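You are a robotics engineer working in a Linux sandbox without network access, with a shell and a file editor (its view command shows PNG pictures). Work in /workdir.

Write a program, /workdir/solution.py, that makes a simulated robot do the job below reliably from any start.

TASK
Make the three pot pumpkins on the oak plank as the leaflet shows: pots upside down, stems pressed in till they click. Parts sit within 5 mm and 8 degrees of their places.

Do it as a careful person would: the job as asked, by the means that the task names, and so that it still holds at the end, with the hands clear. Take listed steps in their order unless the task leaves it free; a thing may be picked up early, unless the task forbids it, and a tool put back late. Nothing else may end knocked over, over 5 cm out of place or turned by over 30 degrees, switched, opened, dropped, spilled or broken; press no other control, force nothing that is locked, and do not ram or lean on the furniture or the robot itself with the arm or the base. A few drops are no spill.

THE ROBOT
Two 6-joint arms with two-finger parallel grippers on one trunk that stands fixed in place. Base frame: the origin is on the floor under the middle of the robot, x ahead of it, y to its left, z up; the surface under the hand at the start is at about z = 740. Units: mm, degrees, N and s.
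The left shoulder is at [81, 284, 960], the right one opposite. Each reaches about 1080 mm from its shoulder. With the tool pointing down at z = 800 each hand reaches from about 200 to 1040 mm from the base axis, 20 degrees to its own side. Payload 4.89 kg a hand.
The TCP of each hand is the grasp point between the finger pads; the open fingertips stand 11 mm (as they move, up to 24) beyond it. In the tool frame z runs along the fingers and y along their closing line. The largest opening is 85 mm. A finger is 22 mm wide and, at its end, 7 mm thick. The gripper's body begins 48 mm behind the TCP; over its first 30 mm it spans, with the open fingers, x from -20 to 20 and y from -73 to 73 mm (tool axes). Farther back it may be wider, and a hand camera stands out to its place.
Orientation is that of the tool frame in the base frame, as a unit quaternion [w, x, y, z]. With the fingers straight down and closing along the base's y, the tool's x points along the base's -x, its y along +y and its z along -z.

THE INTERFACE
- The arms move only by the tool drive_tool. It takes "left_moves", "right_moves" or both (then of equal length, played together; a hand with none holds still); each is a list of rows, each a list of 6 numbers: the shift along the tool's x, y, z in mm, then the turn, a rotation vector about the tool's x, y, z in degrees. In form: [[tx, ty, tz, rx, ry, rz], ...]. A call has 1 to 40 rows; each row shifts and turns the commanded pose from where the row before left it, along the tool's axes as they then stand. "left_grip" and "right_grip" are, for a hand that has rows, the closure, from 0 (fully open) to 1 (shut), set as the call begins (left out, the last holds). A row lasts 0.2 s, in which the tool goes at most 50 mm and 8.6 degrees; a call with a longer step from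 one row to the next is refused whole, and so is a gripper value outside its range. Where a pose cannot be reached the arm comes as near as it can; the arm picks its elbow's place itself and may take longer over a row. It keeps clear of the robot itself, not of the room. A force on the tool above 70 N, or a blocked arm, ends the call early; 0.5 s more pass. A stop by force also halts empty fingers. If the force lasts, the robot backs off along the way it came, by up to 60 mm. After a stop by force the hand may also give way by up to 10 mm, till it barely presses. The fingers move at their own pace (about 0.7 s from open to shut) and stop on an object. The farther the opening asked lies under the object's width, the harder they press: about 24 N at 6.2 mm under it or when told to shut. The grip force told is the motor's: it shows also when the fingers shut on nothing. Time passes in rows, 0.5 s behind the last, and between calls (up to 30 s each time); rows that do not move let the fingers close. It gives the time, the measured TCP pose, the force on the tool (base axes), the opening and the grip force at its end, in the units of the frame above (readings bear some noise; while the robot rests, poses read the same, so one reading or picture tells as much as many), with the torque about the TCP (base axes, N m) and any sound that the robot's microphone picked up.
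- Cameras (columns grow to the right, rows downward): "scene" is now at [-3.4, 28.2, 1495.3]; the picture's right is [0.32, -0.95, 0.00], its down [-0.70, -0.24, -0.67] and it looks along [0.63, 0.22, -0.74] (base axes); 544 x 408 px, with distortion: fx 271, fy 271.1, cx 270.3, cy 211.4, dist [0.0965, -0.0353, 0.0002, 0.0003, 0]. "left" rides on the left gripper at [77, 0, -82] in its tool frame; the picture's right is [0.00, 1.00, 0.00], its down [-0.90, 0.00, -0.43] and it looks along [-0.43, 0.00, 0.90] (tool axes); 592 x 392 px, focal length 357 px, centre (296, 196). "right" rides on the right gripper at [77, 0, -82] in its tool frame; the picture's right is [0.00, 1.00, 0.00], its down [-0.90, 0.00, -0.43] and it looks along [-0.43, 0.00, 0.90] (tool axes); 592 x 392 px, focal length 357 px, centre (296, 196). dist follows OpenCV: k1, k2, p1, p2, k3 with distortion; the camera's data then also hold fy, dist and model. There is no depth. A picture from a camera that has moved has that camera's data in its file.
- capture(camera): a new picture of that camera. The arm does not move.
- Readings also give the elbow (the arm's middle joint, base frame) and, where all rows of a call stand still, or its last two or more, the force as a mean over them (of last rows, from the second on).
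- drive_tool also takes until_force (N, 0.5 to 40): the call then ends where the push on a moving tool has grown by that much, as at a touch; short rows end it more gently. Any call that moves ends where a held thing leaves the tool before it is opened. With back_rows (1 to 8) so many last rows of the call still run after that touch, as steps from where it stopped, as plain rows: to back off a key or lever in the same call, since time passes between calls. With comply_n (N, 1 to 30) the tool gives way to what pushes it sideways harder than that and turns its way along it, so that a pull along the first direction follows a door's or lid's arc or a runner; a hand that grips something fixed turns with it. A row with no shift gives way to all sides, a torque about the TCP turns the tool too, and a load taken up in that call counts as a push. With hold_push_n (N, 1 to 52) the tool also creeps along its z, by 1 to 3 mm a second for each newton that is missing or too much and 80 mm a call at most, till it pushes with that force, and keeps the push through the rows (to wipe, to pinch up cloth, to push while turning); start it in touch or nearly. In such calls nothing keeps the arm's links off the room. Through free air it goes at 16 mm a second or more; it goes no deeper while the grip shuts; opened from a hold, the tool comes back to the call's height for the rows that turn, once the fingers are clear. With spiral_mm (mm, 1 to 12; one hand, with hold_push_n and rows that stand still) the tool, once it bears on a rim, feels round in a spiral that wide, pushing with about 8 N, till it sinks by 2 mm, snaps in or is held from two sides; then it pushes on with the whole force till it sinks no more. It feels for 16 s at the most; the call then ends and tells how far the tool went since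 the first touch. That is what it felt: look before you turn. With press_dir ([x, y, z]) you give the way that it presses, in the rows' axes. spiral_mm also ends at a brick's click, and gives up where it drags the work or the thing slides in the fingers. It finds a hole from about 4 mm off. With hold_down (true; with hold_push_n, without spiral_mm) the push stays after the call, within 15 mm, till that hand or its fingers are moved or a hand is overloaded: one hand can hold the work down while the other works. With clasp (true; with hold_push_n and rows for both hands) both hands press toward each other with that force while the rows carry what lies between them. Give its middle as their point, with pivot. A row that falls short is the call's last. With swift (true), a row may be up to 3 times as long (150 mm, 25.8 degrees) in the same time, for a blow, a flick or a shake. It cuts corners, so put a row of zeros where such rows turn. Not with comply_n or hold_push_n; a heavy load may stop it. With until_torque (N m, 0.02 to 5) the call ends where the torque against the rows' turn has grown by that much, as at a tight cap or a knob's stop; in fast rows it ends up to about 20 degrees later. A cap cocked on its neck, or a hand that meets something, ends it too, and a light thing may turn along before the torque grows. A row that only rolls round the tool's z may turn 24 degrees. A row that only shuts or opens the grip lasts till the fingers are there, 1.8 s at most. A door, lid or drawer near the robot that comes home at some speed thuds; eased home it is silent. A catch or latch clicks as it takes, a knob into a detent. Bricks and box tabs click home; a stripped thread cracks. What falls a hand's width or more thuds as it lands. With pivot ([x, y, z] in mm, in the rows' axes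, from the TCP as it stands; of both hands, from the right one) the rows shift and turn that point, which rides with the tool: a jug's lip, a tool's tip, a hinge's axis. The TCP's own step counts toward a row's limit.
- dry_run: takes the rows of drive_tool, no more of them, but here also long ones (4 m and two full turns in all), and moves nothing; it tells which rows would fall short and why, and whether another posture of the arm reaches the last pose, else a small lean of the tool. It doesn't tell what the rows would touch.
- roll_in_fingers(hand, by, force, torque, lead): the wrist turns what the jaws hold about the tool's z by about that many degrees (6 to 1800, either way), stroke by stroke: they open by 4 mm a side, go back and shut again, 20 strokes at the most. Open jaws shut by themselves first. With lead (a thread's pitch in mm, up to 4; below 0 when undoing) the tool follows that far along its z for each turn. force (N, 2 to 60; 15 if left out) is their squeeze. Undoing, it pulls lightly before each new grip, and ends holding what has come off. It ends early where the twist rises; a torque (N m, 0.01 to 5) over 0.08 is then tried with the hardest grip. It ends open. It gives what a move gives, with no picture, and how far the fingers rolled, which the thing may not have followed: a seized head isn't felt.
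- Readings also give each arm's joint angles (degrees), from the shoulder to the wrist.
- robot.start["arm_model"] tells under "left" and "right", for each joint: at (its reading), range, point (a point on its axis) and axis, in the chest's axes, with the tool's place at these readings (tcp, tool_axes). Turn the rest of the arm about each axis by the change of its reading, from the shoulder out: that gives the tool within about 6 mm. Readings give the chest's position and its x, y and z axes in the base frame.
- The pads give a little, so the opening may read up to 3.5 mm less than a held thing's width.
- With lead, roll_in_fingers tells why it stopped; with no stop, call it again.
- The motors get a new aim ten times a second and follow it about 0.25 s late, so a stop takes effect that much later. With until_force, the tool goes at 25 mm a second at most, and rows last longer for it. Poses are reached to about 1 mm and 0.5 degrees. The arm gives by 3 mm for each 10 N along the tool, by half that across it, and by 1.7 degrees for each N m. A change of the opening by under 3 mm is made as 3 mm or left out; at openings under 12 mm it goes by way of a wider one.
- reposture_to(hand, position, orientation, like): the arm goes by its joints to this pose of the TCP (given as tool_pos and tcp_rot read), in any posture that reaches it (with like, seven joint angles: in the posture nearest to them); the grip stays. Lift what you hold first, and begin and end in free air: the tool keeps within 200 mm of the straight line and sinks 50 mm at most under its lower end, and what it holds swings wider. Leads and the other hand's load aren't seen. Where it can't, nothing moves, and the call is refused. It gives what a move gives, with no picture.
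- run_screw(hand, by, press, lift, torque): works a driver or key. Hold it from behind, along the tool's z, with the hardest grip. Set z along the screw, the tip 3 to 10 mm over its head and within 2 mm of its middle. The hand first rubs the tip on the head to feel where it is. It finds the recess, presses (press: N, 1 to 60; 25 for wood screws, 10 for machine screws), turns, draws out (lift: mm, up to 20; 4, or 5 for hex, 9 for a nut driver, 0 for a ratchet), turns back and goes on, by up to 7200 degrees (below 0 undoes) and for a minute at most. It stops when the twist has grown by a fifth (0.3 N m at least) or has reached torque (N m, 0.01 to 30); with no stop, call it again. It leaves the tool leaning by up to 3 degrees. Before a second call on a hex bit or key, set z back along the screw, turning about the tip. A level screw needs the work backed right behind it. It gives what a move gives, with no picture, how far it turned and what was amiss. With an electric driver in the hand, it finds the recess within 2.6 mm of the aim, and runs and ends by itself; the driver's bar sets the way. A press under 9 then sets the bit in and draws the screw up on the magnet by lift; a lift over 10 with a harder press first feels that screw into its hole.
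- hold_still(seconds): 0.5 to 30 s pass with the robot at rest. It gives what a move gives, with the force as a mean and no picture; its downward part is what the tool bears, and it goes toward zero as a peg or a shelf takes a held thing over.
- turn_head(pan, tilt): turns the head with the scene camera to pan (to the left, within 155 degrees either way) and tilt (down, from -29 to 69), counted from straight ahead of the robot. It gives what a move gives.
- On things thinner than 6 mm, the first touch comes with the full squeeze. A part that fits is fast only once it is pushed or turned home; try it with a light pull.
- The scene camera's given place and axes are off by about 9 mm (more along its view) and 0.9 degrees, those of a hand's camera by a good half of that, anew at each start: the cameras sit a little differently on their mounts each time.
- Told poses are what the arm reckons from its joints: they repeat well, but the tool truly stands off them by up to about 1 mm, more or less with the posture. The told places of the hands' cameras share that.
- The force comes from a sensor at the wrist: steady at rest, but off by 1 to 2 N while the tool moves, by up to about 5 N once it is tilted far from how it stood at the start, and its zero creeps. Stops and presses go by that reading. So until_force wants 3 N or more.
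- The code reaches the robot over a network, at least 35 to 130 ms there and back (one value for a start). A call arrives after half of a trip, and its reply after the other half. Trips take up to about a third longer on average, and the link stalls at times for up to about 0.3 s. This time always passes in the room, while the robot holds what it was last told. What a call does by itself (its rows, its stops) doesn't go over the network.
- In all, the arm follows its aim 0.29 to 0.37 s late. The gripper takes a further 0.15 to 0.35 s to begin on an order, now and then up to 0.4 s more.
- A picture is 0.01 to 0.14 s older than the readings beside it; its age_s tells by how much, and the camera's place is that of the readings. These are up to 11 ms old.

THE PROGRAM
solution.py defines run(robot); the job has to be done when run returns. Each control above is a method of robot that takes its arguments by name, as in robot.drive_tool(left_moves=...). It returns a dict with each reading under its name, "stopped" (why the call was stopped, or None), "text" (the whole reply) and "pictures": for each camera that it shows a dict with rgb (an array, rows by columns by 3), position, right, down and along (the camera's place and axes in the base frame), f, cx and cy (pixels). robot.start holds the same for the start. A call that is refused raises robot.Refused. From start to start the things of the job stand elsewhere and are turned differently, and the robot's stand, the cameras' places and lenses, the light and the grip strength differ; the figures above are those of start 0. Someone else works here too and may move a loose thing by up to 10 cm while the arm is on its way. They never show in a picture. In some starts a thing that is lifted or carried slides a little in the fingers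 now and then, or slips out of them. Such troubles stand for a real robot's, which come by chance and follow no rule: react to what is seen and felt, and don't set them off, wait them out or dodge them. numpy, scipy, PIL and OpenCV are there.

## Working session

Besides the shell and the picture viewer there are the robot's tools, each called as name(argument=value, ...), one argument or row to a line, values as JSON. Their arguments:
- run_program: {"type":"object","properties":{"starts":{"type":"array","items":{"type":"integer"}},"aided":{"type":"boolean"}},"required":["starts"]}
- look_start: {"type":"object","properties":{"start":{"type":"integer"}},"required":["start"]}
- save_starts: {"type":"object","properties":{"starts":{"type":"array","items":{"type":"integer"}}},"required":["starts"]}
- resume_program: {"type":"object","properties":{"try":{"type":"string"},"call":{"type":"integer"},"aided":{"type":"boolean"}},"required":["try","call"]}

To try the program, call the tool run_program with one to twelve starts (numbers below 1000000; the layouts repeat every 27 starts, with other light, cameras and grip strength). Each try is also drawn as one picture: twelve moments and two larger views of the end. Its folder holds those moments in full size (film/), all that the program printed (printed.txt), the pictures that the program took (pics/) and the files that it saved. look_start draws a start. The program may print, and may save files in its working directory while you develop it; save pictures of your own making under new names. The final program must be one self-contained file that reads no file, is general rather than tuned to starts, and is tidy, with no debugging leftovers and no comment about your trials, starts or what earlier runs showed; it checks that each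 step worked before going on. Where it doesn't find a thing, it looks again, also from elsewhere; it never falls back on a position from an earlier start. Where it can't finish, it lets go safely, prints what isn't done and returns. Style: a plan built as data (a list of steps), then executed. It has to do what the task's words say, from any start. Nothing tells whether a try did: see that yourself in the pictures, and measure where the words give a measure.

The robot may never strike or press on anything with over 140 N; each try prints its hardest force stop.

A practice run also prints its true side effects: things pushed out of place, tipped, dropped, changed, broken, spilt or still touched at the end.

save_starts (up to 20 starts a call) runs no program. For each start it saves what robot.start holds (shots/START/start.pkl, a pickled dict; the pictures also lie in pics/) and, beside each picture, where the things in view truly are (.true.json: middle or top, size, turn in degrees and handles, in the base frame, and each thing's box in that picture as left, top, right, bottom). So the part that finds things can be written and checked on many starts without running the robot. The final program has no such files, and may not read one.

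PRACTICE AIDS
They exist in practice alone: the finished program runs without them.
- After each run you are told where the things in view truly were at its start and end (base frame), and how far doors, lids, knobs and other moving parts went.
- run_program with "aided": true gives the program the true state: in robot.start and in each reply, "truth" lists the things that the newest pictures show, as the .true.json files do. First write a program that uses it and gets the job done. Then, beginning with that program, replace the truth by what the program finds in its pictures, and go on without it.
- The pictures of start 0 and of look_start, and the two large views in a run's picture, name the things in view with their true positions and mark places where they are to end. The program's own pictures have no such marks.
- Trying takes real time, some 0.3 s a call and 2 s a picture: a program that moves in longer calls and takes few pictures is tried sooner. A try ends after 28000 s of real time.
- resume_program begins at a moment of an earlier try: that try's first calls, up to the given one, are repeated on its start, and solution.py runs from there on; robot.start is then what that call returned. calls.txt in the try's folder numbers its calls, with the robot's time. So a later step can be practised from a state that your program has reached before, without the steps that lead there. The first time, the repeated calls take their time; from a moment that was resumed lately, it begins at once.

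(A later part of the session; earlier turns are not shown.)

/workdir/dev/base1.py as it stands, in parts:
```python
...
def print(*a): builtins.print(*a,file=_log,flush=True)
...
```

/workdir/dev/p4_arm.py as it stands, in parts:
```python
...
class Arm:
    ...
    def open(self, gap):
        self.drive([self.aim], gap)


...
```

```bash
cd /workdir && wc -l dev/p*.py && cat dev/p7_work.py
```

```text
  308 dev/p1_geo.py
   76 dev/p2a_hand.py
  172 dev/p2b_kit.py
  204 dev/p3_fit.py
   35 dev/p3b_calib.py
  182 dev/p4_arm.py
  328 dev/p5_bench.py
  182 dev/p6_plan.py
  326 dev/p7_work.py
 1813 total


# ---------------------------------------------------------------- handling

CLEAR = 0.36
HARDEST_PUSH = 33.0


class Handler:
    """Picks, carries and places single parts, checking each move by sight and touch."""

    def __init__(self, bench):
        self.bench = bench

    def confirm(self, thing, view):
        """Checks in one view that a thing is still where it was, and refines its pose.

        A doubt is not raised twice for one place: the thing has been measured there again in between.
        """
        result = self.bench.settle(thing, thing.pose, [view], 1.5, spin=1.5)
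        note_fit("confirm", thing, result)  # DEV
        if result.points < 25:
            return True
        if result.edges > CLEAR and norm(result.pose[:3, 3] - thing.pose[:3, 3]) < 5:
            thing.pose = result.pose
            return True
        before, thing.doubted = thing.doubted, thing.middle
        return before is not None and norm(before - thing.middle) < 2.5

    def check_hold(self, arm, view):
        """Measures how the part sits in the fingers; gives how far it has slid.

        The pads may have turned it a little, and it may have slid down between them.
        """
        thing, before = arm.held, arm.grip
        pinch, down = shift(z=fingertip(arm.grasp.width) - 5), unit(-view.tool[2, :3] * (1, 0, 1))
        turns = [turn(Z, 5), turn(Z, -5)] + [turn(before[:3, 2], a) for a in (-15, 15) if thing.kind.period == 360]
        slides = [shift(*(far * down + aside * np.cross(Y, down))) @ turn(Y, swing)
                  for far, aside, swing in itertools.product((0, 6, 12, 19, 26), (0, -6, 6), (0, -18, 18))]

        def tried(move):
            guess = view.tool @ pinch @ move @ inv(pinch) @ before
            return self.bench.judge(thing, guess, [view], (2, 1, 2, 2.5, 6, 4), view.tool[:3, :3], 6)

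        def worth(other):
            return other.edges * min(other.points / (0.7 * unmoved.points + 1), 1)

        result = unmoved = tried(np.eye(4))
        note_fit("hold", thing, result, inv(view.tool) @ result.pose @ inv(before))  # DEV
        for moves, enough, margin in ((turns, 1.8 * CLEAR, 1.1), (slides, 1.5 * CLEAR, 1.3)):
            if result.edges < enough:
                other = max(map(tried, moves), key=worth)
                result = other if worth(other) > margin * result.edges else result
        if result is not unmoved: note_fit("hold wide", thing, result, inv(view.tool) @ result.pose @ inv(before))  # DEV
        if result.edges > CLEAR and result.points > 15:
            arm.grip = inv(view.tool) @ result.pose
        change = untwist(inv(before) @ arm.grip)
        return norm(change[:3]) + 0.5 * norm(change[3:])

    def withdraw(self, arm, opening):
        """Opens the fingers and takes the hand back along them."""
        arm.held = None
        arm.open(opening)
        arm.slide(arm.aim @ shift(z=-STAND_OFF), 8)

    def pick(self, thing, leg):
        """Looks at a part from close by, grips it and lifts it."""
        bench, arm, grasp = self.bench, leg.arm, leg.grasp
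        relative = inv(thing.pose) @ leg.pick
        thing.failed.append(leg.pick)
        bench.travel(arm, leg.pick @ shift(z=-STAND_OFF), WIDEST)
        if not self.confirm(thing, bench.capture(arm)):
            raise Mishap(f"the {thing.name} is not where it was")
        tool = thing.pose @ relative
        arm.slide(tool @ shift(z=-STAND_OFF + 2), gap=grasp.opening)
        arm.open(grasp.opening)
        near = tool @ shift(z=-9)
        reached = (arm.drive(np.r_[straight(arm.aim, near, 9)[1:], straight(near, tool, 5)[1:]], until_force=6)
                   or norm(arm.tool[:3, 3] - tool[:3, 3]) < 2)
        if reached:
            arm.open(0)
        if not reached or not -5 < arm.gap - grasp.width < 4:
            self.withdraw(arm, min(grasp.opening + 4, WIDEST))
            raise Mishap(f"the fingers missed the {thing.name}")
        arm.held, arm.grasp = thing, grasp._replace(width=min(arm.gap + 1, WIDEST))
        arm.grip = inv(arm.tool) @ thing.pose
        arm.grip[1, 3] = inv(relative)[1, 3]
        arm.slide(shift(z=HOVER) @ arm.aim, 6)
        if self.check_hold(arm, bench.capture(arm)) > HOVER / 2 and not isinstance(thing.shape, Sheet):
            raise Mishap(f"the {thing.name} stayed behind as the hand rose")
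        thing.failed.pop()

    def drag(self, thing, arm, tool, way):
        """Draws a part that cannot be gripped where it lies into the open, under the shut fingertips."""
        self.bench.travel(arm, shift(z=HOVER) @ tool, 0)
        arm.slide(shift(z=-8) @ tool, 3, until_force=4)
        arm.slide(shift(*way) @ arm.aim, 3, hold_push_n=5)
        arm.aim = arm.tool
        arm.slide(shift(z=HOVER) @ arm.aim, 6)
        thing.pose, thing.failed = shift(*way) @ thing.pose, []

    def hover(self, leg, support):
        """Brings the held part over its target and looks at both; gives the target, or None if the part has slid.

        It comes to the plank from the front, not across what has been built.
        """
        bench, arm, before = self.bench, leg.arm, support.pose
        arm.held.bound = leg.target
        above = shift(z=HOVER) @ leg.place
        front = shift(*-110 * bench.behind[:3, 0]) @ above
        if support is not bench.board and norm((arm.aim - above)[:2, 3]) > 130 and bench.is_open(arm, front, arm.gap):
            with suppress(Stuck):
                bench.travel(arm, front)
        bench.travel(arm, above)
        view = bench.capture(arm)
        if self.check_hold(arm, view) > 4:
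            return None
        if not self.confirm(support, view) and support is not bench.board:
            raise Mishap(f"the {support.name} is not where it was")
        moved = support.pose @ inv(before) @ leg.target
        return pose(moved[:3, 3], leg.target[:3, :3])

    def lower(self, arm, target, beyond, allowed, fasten=lambda arm: True):
        """Lowers the held part to its target and a little beyond, till it touches, and fastens it there.

        It may stop allowed mm short; a peg that stops higher or does not go home tries round about its hole.
        """
        thing = arm.held
        pegged = thing.has_peg and is_level(target, 15)
        free = max(8.0, 3 - thing.shape.box[0, 2])
        heights = np.r_[np.arange(HOVER - 5, free, -4.0), np.linspace(free, -beyond, int((free + beyond) / 1.2) + 1)]
        for aside in [0 * Z, *2.8 * ring(6)[[0, 3, 1, 4, 2, 5] if pegged else []]]:
            tool = shift(*aside) @ target @ inv(arm.grip)
            arm.slide(shift(z=HOVER - 2) @ tool, 6)
            arm.aim = arm.tool
            if not arm.is_at(shift(z=HOVER - 2) @ tool):
                raise Mishap(f"the {thing.name} did not get over its place")
            arm.drive([shift(z=height) @ tool for height in heights], until_force=4.5)
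            height = (arm.tool - tool)[2, 3]
            note("lowered", arm.held.name, round(height, 1), aside)  # DEV
            if height < allowed and fasten(arm):
                thing.pose = target
                return self.withdraw(arm, arm.grasp.opening)
            arm.slide(shift(z=HOVER - height) @ arm.aim, 6)
        raise Mishap(f"the {thing.name} met something on its way down")

    def push(self, arm):
        """Pushes the held stem down harder and harder till it clicks, then eases off; tells whether it clicked."""
        thing, touch, slack = arm.held, arm.tool[2, 3], (arm.aim - arm.tool)[2, 3]
        for _ in range(12):
            if thing.clicked or norm(arm.force) > HARDEST_PUSH or touch - arm.tool[2, 3] > 7:
                break
            arm.slide(shift(z=-2.5) @ arm.aim, 0.9)
        note("pressed", thing.name, thing.clicked, arm.force, round(touch - arm.tool[2, 3], 1))  # DEV
        arm.slide(shift(z=slack - (arm.aim - arm.tool)[2, 3]) @ arm.aim, 3)
        return thing.clicked

    def set_down(self, arm, target):
        beyond, allowed = (0.5, 3.5) if isinstance(arm.held.shape, Sheet) else (2.0, 5.3)
        self.lower(arm, target, beyond, allowed if is_level(target, 15) else 8.0)

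    def press_home(self, arm, target):
        self.lower(arm, target, 0.0, 7.5, self.push)

    def let_go(self):
        """Lowers whatever a hand still holds till it touches, and releases it."""
        for arm in self.bench.arms:
            if thing := arm.held:
                height = apply(arm.tool @ arm.grip, thing.skin)[:, 2].min() - TABLE
                with suppress(Mishap):
                    arm.slide(shift(z=-height) @ arm.aim, 3, until_force=4.5)
                thing.pose = arm.tool @ arm.grip
                self.withdraw(arm, arm.grasp.opening)

    def deliver(self, thing, goals, support, finish):
        """Takes a held part to a goal and finishes it there, or else sets it down on the board."""
        for _ in range(5):
            try:
                leg = next_leg(self.bench, thing, goals)
                if leg is None:
                    raise Stuck(f"the {thing.name} cannot be put down from this grasp")
                last = bool(leg.last and goals)
                target = self.hover(leg, support if last else self.bench.board)
                if target is not None:
                    return (finish if last else self.set_down)(leg.arm, target)
            except (Mishap, Stuck) as trouble:
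                note("mishap in hand:", trouble)  # DEV
                if not any(arm.held for arm in self.bench.arms):
                    raise
                goals = []
        self.let_go()


# ---------------------------------------------------------------- the plan

# picture: the leaflet's step; boss: counted from the plank's end with the largest one; turn: against the plank.
Step = namedtuple("Step", "picture action part boss turn", defaults=(0,))

PLAN = [
    Step(2, "set_down", "large pot", 0),
    Step(2, "set_down", "middle pot", 1),
    Step(2, "set_down", "little pot", 2),
    Step(3, "set_down", "first collar", 0),
    Step(3, "set_down", "second collar", 1),
    Step(3, "set_down", "third collar", 2),
    Step(4, "set_down", "green leaf", 0, turn=150),
    Step(4, "set_down", "yellow leaf", 1, turn=200),
    Step(4, "set_down", "red leaf", 2, turn=165),
    Step(5, "press_home", "birch stem", 0),
    Step(5, "press_home", "cork stem", 1),
    Step(5, "press_home", "knob stem", 2),
]
ATTEMPTS = 10


def beneath(step):
    """The steps whose parts lie under a step's part, from the pot upward."""
    return [other for other in PLAN if other.boss == step.boss and other.picture < step.picture]


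class Builder:
    """Carries out the steps of the plan, each till the cameras confirm it."""

    def __init__(self, robot):
        self.bench = Bench(robot)
        self.things, self.handler, self.done = self.bench.things, Handler(self.bench), set()

    def support(self, step):
        """The thing that decides where a part belongs: its pot, or for a pot the plank."""
        return next((self.things[other.part] for other in beneath(step)), self.bench.plank)

    def goal(self, step):
        height = sum(KINDS[other.part].top for other in beneath(step))
        T = self.bench.plank.spot(BOSS_SPOTS[step.boss]) @ shift(z=height)
        if beneath(step):
            T[:2, 3] = self.support(step).pose[:2, 3]
        return T @ turn(Z, step.turn)

    def sits(self, step, millimetres=2.3, degrees=4.5):
        """Looks at a part afresh; tells whether it is in its place and, if it is a stem, has clicked."""
        thing = self.things[step.part]
        self.bench.find(thing)
        off = inv(self.goal(step)) @ thing.pose
        twisted = abs(wrap(heading(off[:, 0]), thing.kind.period)) if thing.kind.period else 0
        note("sits?", step.part, off[:3, 3], round(angle(off[:3, 2], Z), 1), round(twisted, 1))  # DEV
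        return (norm(off[:2, 3]) < millimetres and abs(off[2, 3]) < millimetres + 0.7
                and max(angle(off[:3, 2], Z), twisted) < degrees and (thing.clicked or step.action == "set_down"))

    def prepare(self, step):
        """Measures what a part goes on, and puts that right first if it has left its place."""
        self.bench.find(self.support(step))
        for other in beneath(step)[-1:]:
            if not self.sits(other, 2.8, 5.5):
                self.done.discard(other)
                self.carry_out(other)

    def carry_out(self, step, only_easy=False):
        """Moves a part, grasp by grasp, till it sits; with only_easy it leaves a part that is hard to get at."""
        thing, handler = self.things[step.part], self.handler
        drops = (0, 2, 4, 6) if isinstance(thing.shape, Sheet) else (0,)
        self.prepare(step)
        if thing.pose is None or step.action == "press_home":
            self.bench.find(thing)
        for _ in range(ATTEMPTS):
            goals = [(shift(z=drop) @ self.goal(step), 0.4 * drop) for drop in drops]
            leg = next_leg(self.bench, thing, goals)
            if only_easy and not (leg and leg.easy):
                raise Stuck(f"there is too little room round the {thing.name}")
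            pull = plan_drag(self.bench, thing) if leg is None or len(thing.failed) > 3 else None
            if not (leg or pull):
                raise Stuck(f"no hand can get at the {thing.name}")
            only_easy, doubted = False, self.support(step).doubted
            try:
                if pull:
                    handler.drag(thing, *pull)
                else:
                    handler.pick(thing, leg)
                    handler.deliver(thing, goals, self.support(step), getattr(handler, step.action))
            except (Mishap, Stuck) as trouble:
                note("mishap:", trouble)  # DEV
                handler.let_go()
            if self.support(step).doubted is not doubted:
                self.prepare(step)
            if self.sits(step, *((4.5, 7.5) if thing.clicked else ())):
                self.done.add(step)
                return
            if thing.clicked:
                break
        raise Stuck(f"the {thing.name} did not come to sit in its place")

    def build(self):
        """Goes through the leaflet's pictures in order; within one, a part that is hemmed in waits for the others."""
        for _, steps in itertools.groupby(PLAN, key=lambda step: step.picture):
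            steps, troubles = list(steps), {}
            for only_easy, step in itertools.product((True, False, False), steps):
                try:
                    if step not in self.done and not self.things[step.part].clicked:
                        note("STEP", step, "call", _T["calls"])  # DEV
                        self.carry_out(step, only_easy)
                except (Mishap, Stuck) as trouble:
                    note("postponed:", trouble)  # DEV
                    troubles[step] = str(trouble)
            if not self.done.issuperset(steps):
                raise Stuck("; ".join(text for step, text in troubles.items() if step not in self.done))

    def clear_hands(self):
        self.handler.let_go()
        for arm in self.bench.arms:
            try:
                if not arm.at_home:
                    self.bench.travel(arm, arm.home)
            except Stuck:
                arm.slide(shift(z=120) @ arm.aim, until_force=10)


def run(robot):
    robot = Counted(robot)  # DEV
    builder = Builder(robot)
    try:
        builder.bench.survey()
        builder.build()
    except (Stuck, Mishap, robot.Refused) as trouble:
        print(f"Stopped: {trouble}.")
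    builder.clear_hands()
    left = [step.part for step in PLAN if step not in builder.done]
    print(f"Not done: {', '.join(left)}." if left else "The three pumpkins are made.")
```

```bash
cd /workdir && cat dev/p6_plan.py
```

```text
# ------------------------------------------------------------- the planner

STAND_OFF, HOVER = 55.0, 30.0
ROOMY, TIGHT = 4.0, 0.8

# pick and place are poses of the tool; target is the part's pose at place; last tells that it is the goal;
# easy tells that the grasp is a handy one with room to spare at the pick.
Leg = namedtuple("Leg", "arm grasp pick place target last easy")


def resting_places(bench, thing):
    """Free poses on the board in which a part can wait for another grasp."""
    kind, board = thing.kind, bench.board
    poses = [board.spot(spot) @ turn(Z, spin) for spot in kind.stands for spin in range(0, kind.period or 1, 15)]
    on_side = kind.rests[-1]
    if not is_level(on_side, 15):
        up = thing.pose[2, :3]
        on_side = grounded(thing.shape, on_side @ turn(Z, heading(on_side[2]) - heading(up)))
        poses += [board.spot((x, y, BOARD_TOP)) @ turn(Z, azimuth) @ on_side
                  for x in range(-330, 10, 55 if kind.stands else 22) for y in (-35, 20)
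                  for azimuth in range(0, 360, 20)]
    if not kind.stands:
        poses += [board.spot((x, y, BOARD_TOP)) for x in range(-330, 10, 55) for y in (-35, 20)]
    others = bench.placed(thing, board)
    return [T for T in poses if nearest(others, apply(T, thing.skin), 30.0).min() > (8 if is_level(T, 15) else 12)]


def crowding(room):
    """The cost of little room; where nothing else will do, the fingers may brush what is near."""
    return np.where(room < -2.5, np.inf, 0.5 * np.maximum(ROOMY - room, 0) + 6 * np.maximum(0.5 - room, 0))


class Planner:
    """Finds the cheapest chain of picks and places that takes a part to one of some goals.

    A node is a station (a pose of the part), an arm, a grasp and a turn of the part that makes no difference.
    All nodes are priced roughly at once; the room around the whole hand is checked when a chain uses them.
    A further leg costs more once the part is in the hand, so that a plan is not given up for a slightly better one.
    """

    def __init__(self, bench, thing, goals, grasps):
        self.bench, self.thing, self.grasps = bench, thing, list(grasps)
        holder = next((arm for arm in bench.arms if arm.held is thing), None)
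        if holder:
            self.grasps.append(holder.grasp._replace(tool=inv(holder.grip)))
        self.leg_cost = 10.0 if holder else 4.0
        rests = resting_places(bench, thing)
        self.stations = np.array([thing.pose, *rests, *(T for T, _ in goals)])
        self.endings = np.r_[np.full(1 + len(rests), np.inf), [cost for _, cost in goals]]
        if not goals:
            self.endings[1:] = 0
        seen_turn = np.array([is_level(T, 15) or not thing.kind.period or not goals for T in self.stations])
        self.may_finish = np.where(seen_turn, 0, np.inf)
        spins = np.array([turn(Z, spin) for spin in range(0, 360, thing.kind.period or 15)])
        self.holds = spins @ np.array([grasp.tool for grasp in self.grasps])[:, None]
        self.corners = np.array([hand_corners(round(grasp.width), round(grasp.opening)) for grasp in self.grasps])
        self.prices, rooms = (np.array(column) for column in zip(*map(self.price, self.stations)))
        for tool in thing.failed:
            self.prices[0] += 3 * resemble(thing.pose @ self.holds, tool, 8, 11.5)
        self.costs = self.prices + crowding(rooms)[:, None]
        self.checked = set()
        if holder:
            node = 0, bench.arms.index(holder), len(self.grasps) - 1, 0
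            self.costs[0], self.costs[node] = np.inf, 0
            self.checked.add(node)

    def price(self, station):
        """What each node at a station costs by reach, tilt and view, and the room at the corners of its hand."""
        tools = station @ self.holds
        tilt = np.degrees(np.arccos(np.clip(-tools[..., 2, 2], -1, 1)))
        sight = np.degrees(np.arcsin(tools[..., 2, :3] @ unit(MOUNT[:3, 3])))
        upright = (tilt < 78) & (sight > -25)
        prices = np.full((len(self.bench.arms), *tilt.shape), np.inf, np.float32)
        passed = np.r_[tools[upright], tools[upright] @ shift(z=-STAND_OFF), shift(z=HOVER) @ tools[upright]]
        for arm, own in zip(self.bench.arms, prices):
            own[upright] = arm.strain(passed).reshape(3, -1).max(0)
        prices += (tilt / 50) ** 2 + np.maximum(1 - sight / 35, 0) ** 2
        usable, rooms = np.isfinite(prices.min(0)), np.zeros(tilt.shape, np.float32)
        points = apply_each(tools[usable], self.corners[usable.nonzero()[0]])
        rooms[usable] = nearest(self.bench.placed(self.thing) + self.bench.surroundings, points, ROOMY).min(1)
        return prices, rooms

    def tool(self, node):
        station, _, grasp, spin = node
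        return self.stations[station] @ self.holds[grasp, spin]

    def room(self, node):
        """The least room of the hand while it comes to a grasp, shuts and lifts."""
        station, side, grasp, _ = node
        arm, tool, grasp = self.bench.arms[side], self.tool(node), self.grasps[grasp]
        others = self.bench.obstacles(arm, self.thing)
        every = others + [(self.thing.shape, self.stations[station])]
        backed = np.array([tool @ shift(z=-back) for back in (0, 12, 28, STAND_OFF)])
        lifted = np.array([shift(z=rise) @ tool for rise in (0, 12, HOVER)])
        coming = np.array([shift(z=rise) @ backed[-1] for rise in (0, 90)])
        least = np.inf
        for tools, gap, solids in ((lifted[:1], grasp.width, others), (backed, grasp.opening, every),
                                   (lifted[1:], grasp.width, others), (coming, WIDEST, every)):
            if least > -2.5:
                least = min(least, arm.room(tools, gap, solids).min())
        return least

    def cheapest(self, costs):
        """The cheapest chain of up to four legs, as (station, arm, grasp) at each pick and place."""
        extra = self.leg_cost + np.array([grasp.cost for grasp in self.grasps])
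        stations = np.arange(len(costs))

        def leg_from(totals):
            picks = totals[:, None, None] + costs
            places = (picks.min(0) + extra + costs).reshape(len(costs), -1)
            sides, grasps = np.unravel_index(places.argmin(1), costs.shape[1:])
            return places.min(1), np.c_[picks.argmin(0)[sides, grasps], stations, sides, grasps]

        totals, legs, winner = np.where(stations == 0, 0, np.inf), [], (np.inf, None)
        while len(legs) < 4 and totals.min() + self.leg_cost < winner[0]:
            ends, last = leg_from(totals + self.may_finish)
            chain = [last[(ends + self.endings).argmin()]]
            for earlier in legs[::-1]:
                chain.insert(0, earlier[chain[0][0]])
            winner = min(winner, ((ends + self.endings).min(), chain), key=lambda pair: pair[0])
            totals, earlier = leg_from(totals)
            totals[0] = np.inf
            totals[np.isfinite(self.endings)] = np.inf
            legs.append(earlier)
        return winner[1]

    def first_leg(self):
        """The first leg of the cheapest chain whose nodes have all been checked; None if there is no chain."""
        costs = self.costs.min(-1)
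        while chain := self.cheapest(costs):
            nodes = [(station, side, grasp, self.costs[station, side, grasp].argmin())
                     for pick, place, side, grasp in chain for station in (pick, place)]
            fresh = [node for node in nodes if node not in self.checked]
            if not fresh:
                note("plan", self.thing.name, len(self.grasps), len(self.checked), [(n[0], "LR"[n[1]], n[2], round(self.grasps[n[2]].cost, 1), round(float(self.costs[n]), 1), round(float(self.room(n)), 1), round(angle(self.tool(n)[:3, 2], -Z))) for n in np.array(nodes).tolist() for n in [tuple(n)]])  # DEV
                return self.leg(*nodes[:2])
            for node in fresh:
                self.checked.add(node)
                self.costs[node] = self.prices[node] + crowding(self.room(node))
                costs[node[:3]] = self.costs[node[:3]].min()
        return None

    def leg(self, pick, place):
        first, second, grasp = self.tool(pick), self.tool(place), self.grasps[pick[2]]
        return Leg(self.bench.arms[pick[1]], grasp, first, second, second @ inv(first) @ self.thing.pose,
                   self.endings[place[0]] < np.inf, grasp.cost < AWKWARD and self.room(pick) > TIGHT)


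def next_leg(bench, thing, goals):
    """The first leg toward a goal, or None; awkward grasps come into question only where the handy ones lack room."""
    held = any(arm.held is thing for arm in bench.arms)
    for dearest in (AWKWARD, np.inf):
        leg = Planner(bench, thing, goals, (grasp for grasp in thing.kind.grasps if grasp.cost < dearest)).first_leg()
        if leg and (held or leg.easy):
            break
    return leg


def plan_drag(bench, thing):
    """An arm, a pose with its shut fingertips on a part, and the shift that draws the part toward open ground.

    The hand goes in among the tools beside the plank only where nothing else will do; None if even that fails.
    """
    others = bench.placed(thing) + bench.surroundings
    points = apply(shift(z=2.5) @ thing.pose, thing.skin)
    halo = points + 25 * unit((points - thing.middle) * (1, 1, 0))

    def hindrance(way):
        return (10 * np.mean(nearest(others, np.linspace(points, points + way, 5)) < 0)
                + np.mean(nearest(others, halo + way) < 0))

    top = shift(*thing.middle[:2], *bench.floor(thing.middle[None]))
    for ignored, way in itertools.product((None, BACK_ROW), sorted(50 * ring(16), key=hindrance)[:5]):
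        for tilt, azimuth, arm in itertools.product((0, -20, 20, -40, 40, -55, 55), range(0, 360, 30), bench.arms):
            tool = top @ pointing(azimuth, tilt) @ shift(z=-fingertip(0))
            tools = np.array([shift(*(t * way + rise * Z)) @ tool for t in (0, 0.5, 1) for rise in (4, HOVER)])
            solids = [(shape, T) for shape, T in bench.obstacles(arm, thing) if shape is not ignored]
            if arm.strain(tools).max() < 1 and arm.room(tools, 0, solids).min() > 1:
                return arm, tool, way
    return None
```

```bash
cd /workdir && ls runs/023_start109/pics | grep -v json | tail -40 | tr '\n' ' '; cat dev/p4_arm.py
```

```text
468_right.png 472_left.png 478_left.png 481_left.png 493_left.png 495_left.png 498_left.png 500_left.png 502_left.png 504_left.png 508_right.png 510_right.png 512_right.png 518_right.png 521_right.png 533_right.png 535_right.png 538_left.png 540_left.png 542_left.png 544_left.png 546_left.png 548_left.png 550_left.png 552_left.png 555_left.png 561_left.png 564_left.png 570_left.png 572_left.png 574_left.png 576_left.png 580_left.png 586_left.png 590_left.png 592_left.png 620_left.png 622_left.png 624_left.png 626_left.png 
# ---------------------------------------------------------------- the arms

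class Stuck(Exception):
    """Something cannot be found, reached or done."""


class Mishap(Exception):
    """Something went otherwise than planned; a fresh look and a new plan may mend it."""


def pointing(azimuth, tilt):
    """The tool pointing down, then tilted toward the azimuth; its camera is on the other side."""
    return turn(Z, azimuth) @ turn(Y, 180 - tilt)


class Arm:
    """An arm with its kinematics, its commanded pose, its camera's correction and its load.

    balked: poses that it was sent to and did not reach.
    """

    def __init__(self, robot, name):
        self.robot, self.name, self.side = robot, name, 1 if name == "left" else -1
        model = robot.start["arm_model"][name]
        points, axes = np.array(model["point"]), np.array(model["axis"])
        self.base = points[0] + robot.start["chest position"]
        self.upper, self.fore = (norm(np.cross(points[b] - points[a], axes[1])) for a, b in ((1, 3), (3, 4)))
        self.offset = abs((points[6] - points[0]) @ axes[1])
        self.wrist = abs((points[6] - points[5]) @ axes[5])
        self.reach = abs((model["tcp"] - points[5]) @ axes[6])
        self.limits = np.delete(np.array(model["range"]), 2, 0)
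        self.reading = robot.start
        self.aim = self.tool
        self.home = shift(500, 560 * self.side, 1120) @ pointing(0, 0)
        self.correction, self.balked = np.eye(4), []
        self.cast = self.held = self.handled = self.grip = self.grasp = None

    @property
    def tool(self):
        w, *vector = self.reading[self.name + "_tcp_rot"]
        return pose(self.reading[self.name + "_tool_pos"], Rotation.from_quat([*vector, w]).as_matrix())

    @property
    def gap(self):
        return float(np.clip(self.reading[self.name + "_finger_gap"], 0, WIDEST))

    @property
    def force(self):
        return np.array(self.reading[self.name + "_contact_force"])

    @property
    def at_home(self):
        return norm(self.aim[:3, 3] - self.home[:3, 3]) < 5

    def is_at(self, tool):
        miss = untwist(inv(tool) @ self.tool)
        return norm(miss[:3]) < 4 and norm(miss[3:]) < 2

    def forward(self, joints):
        """Tool poses, and the elbow and the three wrist joints, for rows of joint angles."""
        q = np.radians(joints)[:, :, None]
        out = np.cos(q[:, 0]) * X - self.side * np.sin(q[:, 0]) * Y
        aside = self.side * np.cross(Z, out)
        forearm = q[:, 1] + q[:, 2]
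        tilt = q[:, 3] - forearm
        ahead, down = np.cos(tilt) * out + np.sin(tilt) * Z, np.sin(tilt) * out - np.cos(tilt) * Z
        links = np.stack([self.upper * (np.sin(q[:, 1]) * out + np.cos(q[:, 1]) * Z),
                          self.fore * (np.sin(forearm) * out + np.cos(forearm) * Z),
                          -self.offset * aside, self.wrist * ahead], 1)
        places = self.base + np.cumsum(links, 1)
        z = np.sin(q[:, 4]) * down - np.cos(q[:, 4]) * aside
        x = -np.cos(q[:, 5]) * ahead - self.side * np.sin(q[:, 5]) * np.cross(ahead, z)
        tools = np.tile(np.eye(4), (len(q), 1, 1))
        tools[:, :3] = np.stack([x, np.cross(z, x), z, places[:, 3] + self.reach * z], -1)
        return tools, places

    def inverse(self, tools):
        """Joint angles, elbow up, for tool poses; NaN out of reach."""
        x, z = tools[:, :3, 0], tools[:, :3, 2]
        wrist = tools[:, :3, 3] - self.reach * z - self.base
        with np.errstate(invalid="ignore"):
            pan = np.arctan2(wrist[:, 1], wrist[:, 0]) + self.side * np.arcsin(self.offset / norm(wrist[:, :2], axis=1))
            out = np.c_[np.cos(pan), np.sin(pan), 0 * pan]
            tilt = np.arctan2((z * out).sum(1), -z[:, 2])
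            ahead = np.cos(tilt)[:, None] * out + np.sin(tilt)[:, None] * Z
            r, h = (wrist * out).sum(1) - self.wrist * np.cos(tilt), wrist[:, 2] - self.wrist * np.sin(tilt)
            elbow = np.arccos((r * r + h * h - self.upper ** 2 - self.fore ** 2) / (2 * self.upper * self.fore))
            lift = np.arctan2(r, h) - np.arctan2(self.fore * np.sin(elbow), self.upper + self.fore * np.cos(elbow))
            yaw = np.arccos(-self.side * (z * np.cross(Z, out)).sum(1))
        roll = np.arctan2(-self.side * (x * np.cross(ahead, z)).sum(1), -(x * ahead).sum(1))
        return np.degrees(np.c_[-self.side * pan, lift, elbow, tilt + lift + elbow, yaw, roll])

    def strain(self, tools):
        """A cost for poses near the joints' ends, stretched out or with the camera at the forearm; infinite beyond."""
        joints = self.inverse(tools)
        places = self.forward(joints)[1]
        forearm, away = unit(places[:, 0] - places[:, 1]), tools[:, :3] @ (84, 0, -94, 1) - places[:, 1]
        apart = norm(away - np.maximum((away * forearm).sum(1, keepdims=True), 0) * forearm, axis=1)
        spare = np.minimum(joints - self.limits[:, 0], self.limits[:, 1] - joints) - (2, 2, 10, 2, 2, 2)
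        spare[:, 4] = 62 - abs(joints[:, 4] - 90)
        spare = np.c_[spare, apart - 90]
        cost = ((1 - np.clip(spare / (6, 6, 30, 6, 6, 6, 30), 0, 1)) ** 2).sum(1) * 2
        for tool in self.balked:
            cost += 6 * resemble(tools, tool, 40, 8)
        return np.where((spare > 0).all(1), cost, np.inf)

    def room(self, tools, gap, solids, load=None):
        """For each tool pose, how much room the arm, the hand and some points that it carries have to spare."""
        points, kept = hand_points(round(gap))
        if load is not None:
            points, kept = np.r_[points, load], np.r_[kept, np.zeros(len(load))]
        places = self.forward(self.inverse(tools))[1]
        balls = np.concatenate([places, (places[:, 1:] + places[:, :-1]) / 2], 1)
        links = nearest(solids, balls, 125.0) - (105, 88, 88, 88, 80, 72, 72)
        return np.minimum((nearest(solids, apply_each(tools, points), 20.0) - kept).min(1), links.min(1))

    def swing(self, start, end, level, straighten):
        """Close poses through which the joints turn evenly from one pose to another.

        level keeps the TCP from dipping; straighten unbends the wrist midway, so that the camera clears the forearm.
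        """
        first, last = self.inverse(np.array([start, end]))
        joints = np.linspace(first, last, int(abs(last - first).max() * 2) + 8)
        if straighten and abs(last - first)[5] > 30:
            joints[:, 4] -= 0.6 * (joints[:, 4] - 90) * np.sin(np.linspace(0, np.pi, len(joints)))
        tools = self.forward(joints)[0]
        if level:
            tools[:, 2, 3] = np.linspace(start[2, 3], end[2, 3], len(tools))
        return tools

    def listen(self):
        """Hears the stem that the hand holds, or has last held, click home or pop out again."""
        self.handled = self.held or self.handled
        if self.handled and self.handled.has_peg:
            for sound in re.findall(r"\b(snap|click|pop)\b", self.reading["text"]):
                self.handled.clicked = sound != "pop"

    def drive(self, poses, gap=None, **options):
        """A row to each pose in turn, or more for a long step; tells whether the arm got through without a stop."""
        if gap is not None:
            options[self.name + "_grip"] = float(np.clip(1 - gap / WIDEST, 0, 1))
        poses = np.vstack([stepped(a, b, 49.0, 8.5) for a, b in zip([self.aim, *poses], poses)])
        for first in range(0, len(poses), 40):
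            way = [self.aim, *poses[first:first + 40]]
            rows = [untwist(inv(a) @ b).round(4).tolist() for a, b in zip(way, way[1:])]
            self.reading = self.robot.drive_tool(**{self.name + "_moves": rows}, **options)
            note_drive(self, way, options)  # DEV
            self.aim = way[-1]
            if self.reading["stopped"]:
                line = np.vstack([straight(a, b, 20) for a, b in zip(way, way[1:])])
                misses = norm(line[:, :3, 3] - self.tool[:3, 3], axis=1)
                self.aim = line[misses.argmin()] if "until_force" in options and misses.min() < 3 else self.tool
            self.listen()
            if self.held and (self.gap < 0.5 * self.grasp.width or "left the tool" in str(self.reading["stopped"])):
                thing, self.held = self.held, None
                thing.fell(self.tool @ self.grip)
                self.open(self.grasp.opening)
                raise Mishap(f"the {thing.name} slipped out of the fingers")
            if self.reading["stopped"]:
                return False
        return True

    def slide(self, target, step=20.0, **options):
        """A straight move in rows of at most step mm."""
        return self.drive(stepped(self.aim, target, step, 5.0), **options)

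    def open(self, gap):
        self.drive([self.aim], gap)


def paced(path, pace):
    """Picks from closely spaced poses those for rows that start and end gently; pace 1 is the fastest allowed."""
    steps = inv(path[:-1]) @ path[1:]
    turned = np.degrees(Rotation.from_matrix(steps[:, :3, :3]).magnitude())
    rows = np.r_[0, np.cumsum(np.maximum(norm(steps[:, :3, 3], axis=1) / 47, turned / 8.1) + 1e-9)] / pace
    count = int(np.ceil(rows[-1] + 1))
    speeds = np.r_[0.5, np.ones(count - 2), 0.5] if count > 2 else np.ones(count)
    at = np.interp(np.cumsum(speeds) / speeds.sum() * rows[-1], rows, np.arange(len(path)))
    before = np.minimum(at.astype(int), len(steps) - 1)
    return np.array([path[i] @ twist(untwist(steps[i]) * (t - i)) for i, t in zip(before, at)])
```

```bash
cd /workdir && cat dev/p2b_kit.py; cat dev/p2a_hand.py
```

```text
# ----------------------------------------------------------------- the kit
# A part's frame is the one in which it ends up on the plank: z points up, and
# the origin lies on its axis where it bears on what is under it.

TABLE = 740.0
BOARD_TOP, RACK_TOP, PLANK_TOP = 9.0, 31.0, 18.0
POT_SPOTS = [(-335, 0, BOARD_TOP), (-225, 0, BOARD_TOP), (-128, 0, BOARD_TOP)]
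COLLAR_SPOTS = [(x, -47, 17) for x in (85, 175, 265)]
LEAF_SPOTS = [(x, 34.5, 23) for x in (85, 175, 265)]
RACK_SPOTS = [(350, y, RACK_TOP) for y in (-60, 0, 60)]
BOSS_SPOTS = [(x, 0, PLANK_TOP) for x in (-98, 12, 108)]
PEG = [(0, -18.6), (3.5, -18.6), (5.5, -15.4), (5.5, 0)]

# Saturation and hue of (log R/G, log G/B) against the white table.
COLOURS = {"card": (0.32, 65), "oak": (0.52, 50), "clay": (0.64, 41), "burlap": (0.48, 59), "green": (0.81, 103),
           "yellow": (1.05, 77), "red": (0.9, 26), "bark": (0.14, 73), "cork": (0.49, 61), "glaze": (0.55, 133),
           "beech": (0.42, 60), "walnut": (0.23, 49)}


def pedestal(radius, top, pin):
    return Lathe([(0, BOARD_TOP - top), (radius, BOARD_TOP - top), (radius, 0), (4.5, 0), (4.5, pin), (0, pin)], (2, 4))


def boss(radius):
    return Lathe([(0, 0), (radius, 0), (radius, 3.6), (radius - 2.1, 7.2), (0, 7.2)], (1, 3))


def pleats(count, radius, z, phase):
    return radius * ring(96) + (z + 1.5 * np.cos(count * np.radians(np.arange(96) * 3.75 - phase)))[:, None] * Z


def maple():
    half = np.array([(0, -13), (7.4, -13.4), (13.2, -11.1), (19.3, -8), (25.3, -5.3), (18.4, 4.1), (22.1, 7.5),
                     (25.2, 12.3), (24.8, 15.1), (28.3, 23.8), (20, 22.2), (18, 24), (9.6, 19.9), (9.2, 27.2),
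                     (7.6, 32.7), (5.2, 32.5), (0, 43.1)])
    outline = np.r_[half, half[-2:0:-1] * (-1, 1)]
    return Sheet([np.c_[outline, 0.1 + (outline / (28, 43)) ** 2 @ (1.84, 4.6)]], (7.3, 1.2), 0, 1.5)


RACK = Block((334.7, -75.5, BOARD_TOP), (365.3, 75.5, RACK_TOP), [(x, y, 6.5) for x, y, _ in RACK_SPOTS])
BOARD = Group([(Block((-390, -95, 0), (390, 95, BOARD_TOP), bevel=1.2), (0, 0, 0)), (RACK, (0, 0, 0))]
              + [(pedestal(14, spot[2], 5), spot) for spot in COLLAR_SPOTS]
              + [(pedestal(12, spot[2], 4), spot) for spot in LEAF_SPOTS])
PLANK = Group([(Block((-154.5, -52.5, 0), (154.5, 52.5, PLANK_TOP), bevel=0.2), (0, 0, 0))]
              + [(boss(radius), spot) for radius, spot in zip((35.7, 28.9, 22.1), BOSS_SPOTS)])

# top: the height at which the next part bears; period: the turn that makes no difference, 0 for any;
# rests: how the part can lie on a flat top; colours: points on it with the hue that they show;
# stands: the board's spots that hold it upright; lookalikes: moves after which it looks much the same;
# sure: the merit of a fit above which nothing else is taken for it.
SURE = 0.31
Kind = namedtuple("Kind", "shape top period grasps rests colours stands lookalikes sure",
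                  defaults=((), (np.eye(4),), SURE))


def grounded(shape, T):
    """The pose turned like T, with the shape's middle over the origin and its lowest point at z = 0."""
    points = apply(T, shape.skin(1.5))
    return shift(*-apply(T, shape.box.mean(0))[:2], -points[:, 2].min()) @ T


def lying(shape, pitch):
    return grounded(shape, turn(Y, 90 - pitch))


def pot(rim, band, shoulder, base, height, mouth, floor):
    shape = Lathe([(mouth, 0), (rim - 0.7, 0), (rim, 0.7), (rim - 0.8, band), (shoulder, band),
                   (base + 0.15, height - 0.8), (base - 0.7, height), (6.25, height), (6.25, height - 5.5),
                   (floor, height - 5.5)], (0, 3, 6, 7, 8))
    inward = unit((floor - mouth, 0, height - 5.5))
    chord = np.sqrt((mouth + band * inward[0] / inward[2]) ** 2 - (PAD_WIDTH / 2) ** 2)
    wall = np.array([(rim - 0.8 + chord) / 2, 0, band])
    grasps = jaws(wall + (11 - fingertip(10)) * inward, inward, np.cross(Y, inward), rim - 0.8 - chord, 16, 0)
    handy = [(0.56, 20, 0), (0.64, 20, 0.7), (0.72, 20, 1.8)]
    awkward = [(0.42, 10, AWKWARD), (0.6, 10, AWKWARD), (0.85, 10, AWKWARD + 1)]
    for tilt in range(0, 190, 10):
        along = turn(Y, -tilt)[:3, :3] @ -Z
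        for share, slack, cost in handy * (tilt <= 70) + awkward * (tilt <= 130):
            z = share * height
            width = 2 * np.interp(z, (band, height), (shoulder, base))
            lowest = z * Z + np.sin(np.radians(tilt)) * (12 * along + PAD_WIDTH / 2 * np.cross(along, Y))
            grasps += jaws(lowest - fingertip(width) * along, along, Y, width, slack, cost)
        if tilt >= 50 and 2 * rim < WIDEST - 5:
            grasps += jaws(band / 2 * Z + (12 - fingertip(2 * rim)) * along, along, Y, 2 * rim - 0.8, 12, AWKWARD)
    pitch = -np.degrees(np.arctan2(rim - 0.8 - base, height - 0.8 - band))
    return Kind(shape, height, 0, grasps, [shift(z=height) @ turn(X, 180), np.eye(4), lying(shape, pitch)],
                [("clay", shape.skin(14))])


def edge_pinches(start, end, tilt, dips, cost=0.0):
    """Grasps of a flat part between two points of its edge: deep, shallow, and grazing what it lies on."""
    middle = (start + end) / 2
    return [grasp for dip, extra in zip((*dips, middle[2] + 0.6), (0, 0.6, AWKWARD + abs(tilt) / 10))
            for grasp in pinches(middle, unit(end - start), tilt, norm(end - start), dip, cost + extra)]


def collar():
    shape = Sheet([pleats(14, 26.8, 1.6, 9), pleats(12, 24.4, 5.8, 1)], (7.6, 5.5), 1.5, 5.0)
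    grasps = [grasp for way in 26.6 * ring(12)[:6] for tilt in range(-50, 60, 10)
              for grasp in edge_pinches(1.6 * Z - way, 1.6 * Z + way, tilt, (6, 4))]
    return Kind(shape, 8.0, 180, grasps, [np.eye(4)], [("burlap", 17 * ring(24) + 5.5 * Z)], COLLAR_SPOTS)


def leaf(colour):
    lines = [((-28.3, 23.8, 3.3), (28.3, 23.8, 3.3), 0), ((0, -13.2, 2.4), (0, 43.1, 2.4), 1.5),
             ((-25.3, -5.3, 2), (25.3, -5.3, 2), AWKWARD)]
    lines += [((side * x, y, 2.5), (-side * 25.3, -5.3, 2.5), AWKWARD)
              for x, y in ((28.3, 23.8), (0, 43.1)) for side in (-1, 1)]
    grasps = [grasp for start, end, cost in lines for tilt in range(-55, 60, 5)
              for grasp in edge_pinches(np.array(start), np.array(end), tilt, (9, 6), cost)]
    blade = np.c_[[(0, 12), (0, 20), (0, 28), (8, 12), (16, 17), (13, 8), (13, -2), (17, -4)], np.full(8, 1.5)]
    return Kind(maple(), 2.5, 360, grasps, [np.eye(4)], [(colour, np.r_[blade, blade * (-1, 1, 1)])],
                RACK_SPOTS + COLLAR_SPOTS)


def stem(shape, peg, colour, waist, radius, pitch, period=0):
    """waist: the height at which it is held, radius: its radius there."""
    middle, ends = shape.bent(np.array([waist * Z]))[0], shape.box[:, 2]
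    grasps = []
    for way, tilt in itertools.product(ring(24 if period else 1), (0, 15, 30, 40, 50, 60, 75, 90)):
        along = np.sin(np.radians(tilt)) * way - np.cos(np.radians(tilt)) * Z
        low = np.radians(np.clip(tilt + pitch, 35, 90))
        clear = min(7, (radius - 1.8 - PAD_WIDTH / 2 * np.cos(low)) / np.sin(low))
        on_knot = 4 * (way[1] * along[2]) ** 2
        for depth, slack, cost in ((8, 16, 0), (clear, 16, 0.4), (clear, 6, 1.6), (min(clear, 2.5), 6, 3)):
            if tilt + pitch > 35 or depth == 8:
                grasps += jaws(middle + (depth - fingertip(2 * radius)) * along, along, np.cross(Z, way), 2 * radius,
                               slack, cost + on_knot)
    for way, (depth, cost) in itertools.product(ring(12 if period else 1), ((4, 5), (0.5, 7))):
        grasps += jaws(ends.mean() * Z + (depth - fingertip(np.ptp(ends))) * way, way, Z, np.ptp(ends), 10, cost)
    spine = shape.bent(np.linspace((19 if pitch else 5) * Z, (ends[1] - 5) * Z, 3))
    body = (spine[:, None] + 0.45 * radius * ring(4)).reshape(-1, 3)
    chord = np.diff(shape.bent(ends[:, None] * Z), axis=0)[0]
    rolls = [shift(*middle) @ turn(chord, roll) @ shift(*(slip * Z - middle))
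             for roll in range(0, period or 1, 30) for slip in (0, -5, 5)]
    rests = [grounded(shape, turn(X, flip)) for flip in (0, 180)] + [lying(shape, pitch)]
    return Kind(shape, 0, period, grasps, rests,
                [(peg, np.linspace(-14 * Z, -5 * Z, 3)), (colour, body)], RACK_SPOTS, rolls)


TWIG = Twig(PEG + [(9.45, 0), (8.8, 13.8), (8.35, 27.6), (7.7, 41.4), (0, 41.4)], (1, 4, 7),
            [(0, 0, 0, 0, 0), (13.8, -0.2, 0, -0.06, -0.02), (27.6, 1.2, 0.1, -0.12, -0.04),
             (41.4, 3.85, 1.05, -0.18, -0.06)],
            (Lathe([(0, -8), (3.4, -8), (2.9, 0), (0, 0)], (2,)), shift(-8.2, 2.1, 33.3) @ turn(Z, 166) @ turn(Y, 43)))
CORK = Lathe(PEG + [(10.1, 0), (10.5, 0.5), (10.5, 35.5), (0, 35.5)], (1, 4, 6))
KNOB = Lathe(PEG + [(10.8, 0), (10.8, 2.9), (8.9, 4.4), (6.1, 7.1), (5.7, 13.5), (9.2, 17.2), (14.8, 20.3), (15.9, 25),
                    (13.4, 28.2), (8.3, 32), (0, 34)], (1, 4))


def slab(shape, colour, top):
    (left, near, _), (right, far, _) = shape.box
    face = np.array([(x, y, top) for x in np.linspace(left + 15, right - 15, 14) for y in (near + 10, far - 10)])
    return Kind(shape, top, 360, [], [np.eye(4)], [(colour, face)], (), [shift(x) for x in (0, -12, 12)])


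KINDS = {
    "board": slab(BOARD, "card", BOARD_TOP),
    "plank": slab(PLANK, "oak", PLANK_TOP),
    "large pot": pot(45.8, 18.7, 42.6, 27.8, 82, 40.2, 24),
    "middle pot": pot(38.8, 15.9, 35.4, 24, 70, 33.4, 19),
    "little pot": pot(31.8, 13, 28.4, 20.9, 58, 26.6, 16),
    **dict.fromkeys(("first collar", "second collar", "third collar"), collar()),
    "green leaf": leaf("green"),
    "yellow leaf": leaf("yellow"),
    "red leaf": leaf("red"),
    "birch stem": stem(TWIG, "beech", "bark", 19, 8.6, 0, period=360),
    "cork stem": stem(CORK, "beech", "cork", 17, 10.5, 0)._replace(sure=0.45),
    "knob stem": stem(KNOB, "walnut", "glaze", 23.5, 15.7, 12),
}

STOCK = dict(zip(list(KINDS)[2:], POT_SPOTS + COLLAR_SPOTS + LEAF_SPOTS))
# ---------------------------------------------------------------- the hand

MOUNT = pose((76.85, 0, -81.45), np.array([Y, unit((-0.9034, 0, -0.4288)), unit((-0.4288, 0, 0.9034))]).T)
WIDEST = 85.0
PAD_WIDTH, PAD_LENGTH = 22.0, 37.5


def fingertip(gap):
    """How far the fingertips stand beyond the TCP; they swing forward as they close."""
    return np.sqrt(57.15 ** 2 - (gap / 2 - 5.4) ** 2) - 32.4


def mirrored(*boxes):
    return [(Block((-x, low, back), (x, high, front)), (0, 0, 0))
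            for x, inner, outer, back, front in boxes for low, high in ((inner, outer), (-outer, -inner))]


@lru_cache(maxsize=None)
def fingers(gap):
    """Pads, their backs, the knuckles and the links, at an opening."""
    y, tip = gap / 2, fingertip(gap)
    return Group(mirrored((11, y, y + 7.5, tip - PAD_LENGTH, tip), (8, y + 7, y + 14, tip - 40, tip - 7),
                          (19.5, y, y + 17, tip - 56, tip - 39), (14, y + 12, y + 31, tip - 62, tip - 42),
                          (19.5, 0.5 * y, max(y + 30, 60), -100, tip - 54)))


PALM = Group([(Block((-16, -30, -62), (16, 30, -48)), (0, 0, 0)), (Block((-20, -45, -92), (20, 45, -60)), (0, 0, 0)),
              (Lathe([(0, -145), (39, -145), (39, -88), (0, -88)]), (0, 0, 0)),
              (Lathe([(0, -300), (42, -300), (42, -145), (0, -145)]), (0, 0, 0)),
              (Block((64, -21, -112), (101, 21, -76)), (0, 0, 0)), (Block((36, -6, -120), (70, 6, -92)), (0, 0, 0)),
              (Block((-53, -18, -118), (-28, 18, -78)), (0, 0, 0))])


@lru_cache(maxsize=None)
def hand_points(gap):
    """Points on the hand, and the room that each should keep: none at the pads, more farther back."""
    points = np.vstack([shape.skin(3.8 if i < 4 else 9) for i, (shape, _) in enumerate(fingers(gap).members)]
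                       + [PALM.skin(14)])
    return points, np.interp(fingertip(gap) - points[:, 2], (20, 45, 100), (0, 1.5, 6))


@lru_cache(maxsize=None)
def hand_corners(width, opening):
    """The few points of the hand that are the first to touch something in a grasp."""
    def fronts(members, count):
        return [(x, y, shape.box[1, 2]) for shape, _ in members
                for x in np.linspace(*shape.box[:, 0], count) for y in shape.box[:, 1]]

    return np.array(fronts(fingers(width).members[:2], 3) + fronts(fingers(opening).members[:2], 3)
                    + fronts(fingers(opening).members[2:8] + PALM.members[4::2], 2))


# tool: its pose in the part's frame; grasps that cost AWKWARD or more are kept for parts that lie badly.
Grasp = namedtuple("Grasp", "tool width opening cost")
AWKWARD = 5.0


def pinches(contact, closing, tilt, width, dip, cost):
    """Both ways to close along a level line through a point, with the tool tilted about that line.

    The pads reach down by dip below the point.
    """
    side = np.cross(closing, -Z)
    lean, level = np.sin(np.radians(tilt)), np.cos(np.radians(tilt))
    along, across = lean * side - level * Z, level * side + lean * Z
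    inside = min(PAD_WIDTH / 2, 0.5 * dip / (abs(lean) + 1e-9))
    depth = (dip - inside * abs(lean)) / level
    tcp = contact + (depth - fingertip(width)) * along + np.sign(lean) * (PAD_WIDTH / 2 - inside) * across
    return jaws(tcp, along, closing, width, 16, cost)


def jaws(tcp, along, closing, width, slack, cost):
    """A grasp and its twin with the camera on the other side; slack is how much wider the fingers come in."""
    return [Grasp(pose(tcp, np.array([np.cross(y, along), y, along]).T), width, min(width + slack, WIDEST), cost)
            for y in (unit(closing), -unit(closing))]
```

```bash
cd /workdir && python3 - <<'E'
from PIL import Image, ImageDraw
import glob,os
fs=sorted(f for f in glob.glob('runs/023_start109/pics/*.png') if int(os.path.basename(f)[:3])>=564)
print(fs)
W=592;H=392
sheet=Image.new('RGB',(W*3,H*((len(fs)+2)//3)))
for i,f in enumerate(fs):
    im=Image.open(f).convert('RGB'); ImageDraw.Draw(im).text((5,5),os.path.basename(f),fill=(255,0,0))
    sheet.paste(im,((i%3)*W,(i//3)*H))
sheet.save('/tmp/s109.png')
E
```

```text
['runs/023_start109/pics/564_left.png', 'runs/023_start109/pics/570_left.png', 'runs/023_start109/pics/572_left.png', 'runs/023_start109/pics/574_left.png', 'runs/023_start109/pics/576_left.png', 'runs/023_start109/pics/580_left.png', 'runs/023_start109/pics/586_left.png', 'runs/023_start109/pics/590_left.png', 'runs/023_start109/pics/592_left.png', 'runs/023_start109/pics/620_left.png', 'runs/023_start109/pics/622_left.png', 'runs/023_start109/pics/624_left.png', 'runs/023_start109/pics/626_left.png']
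```

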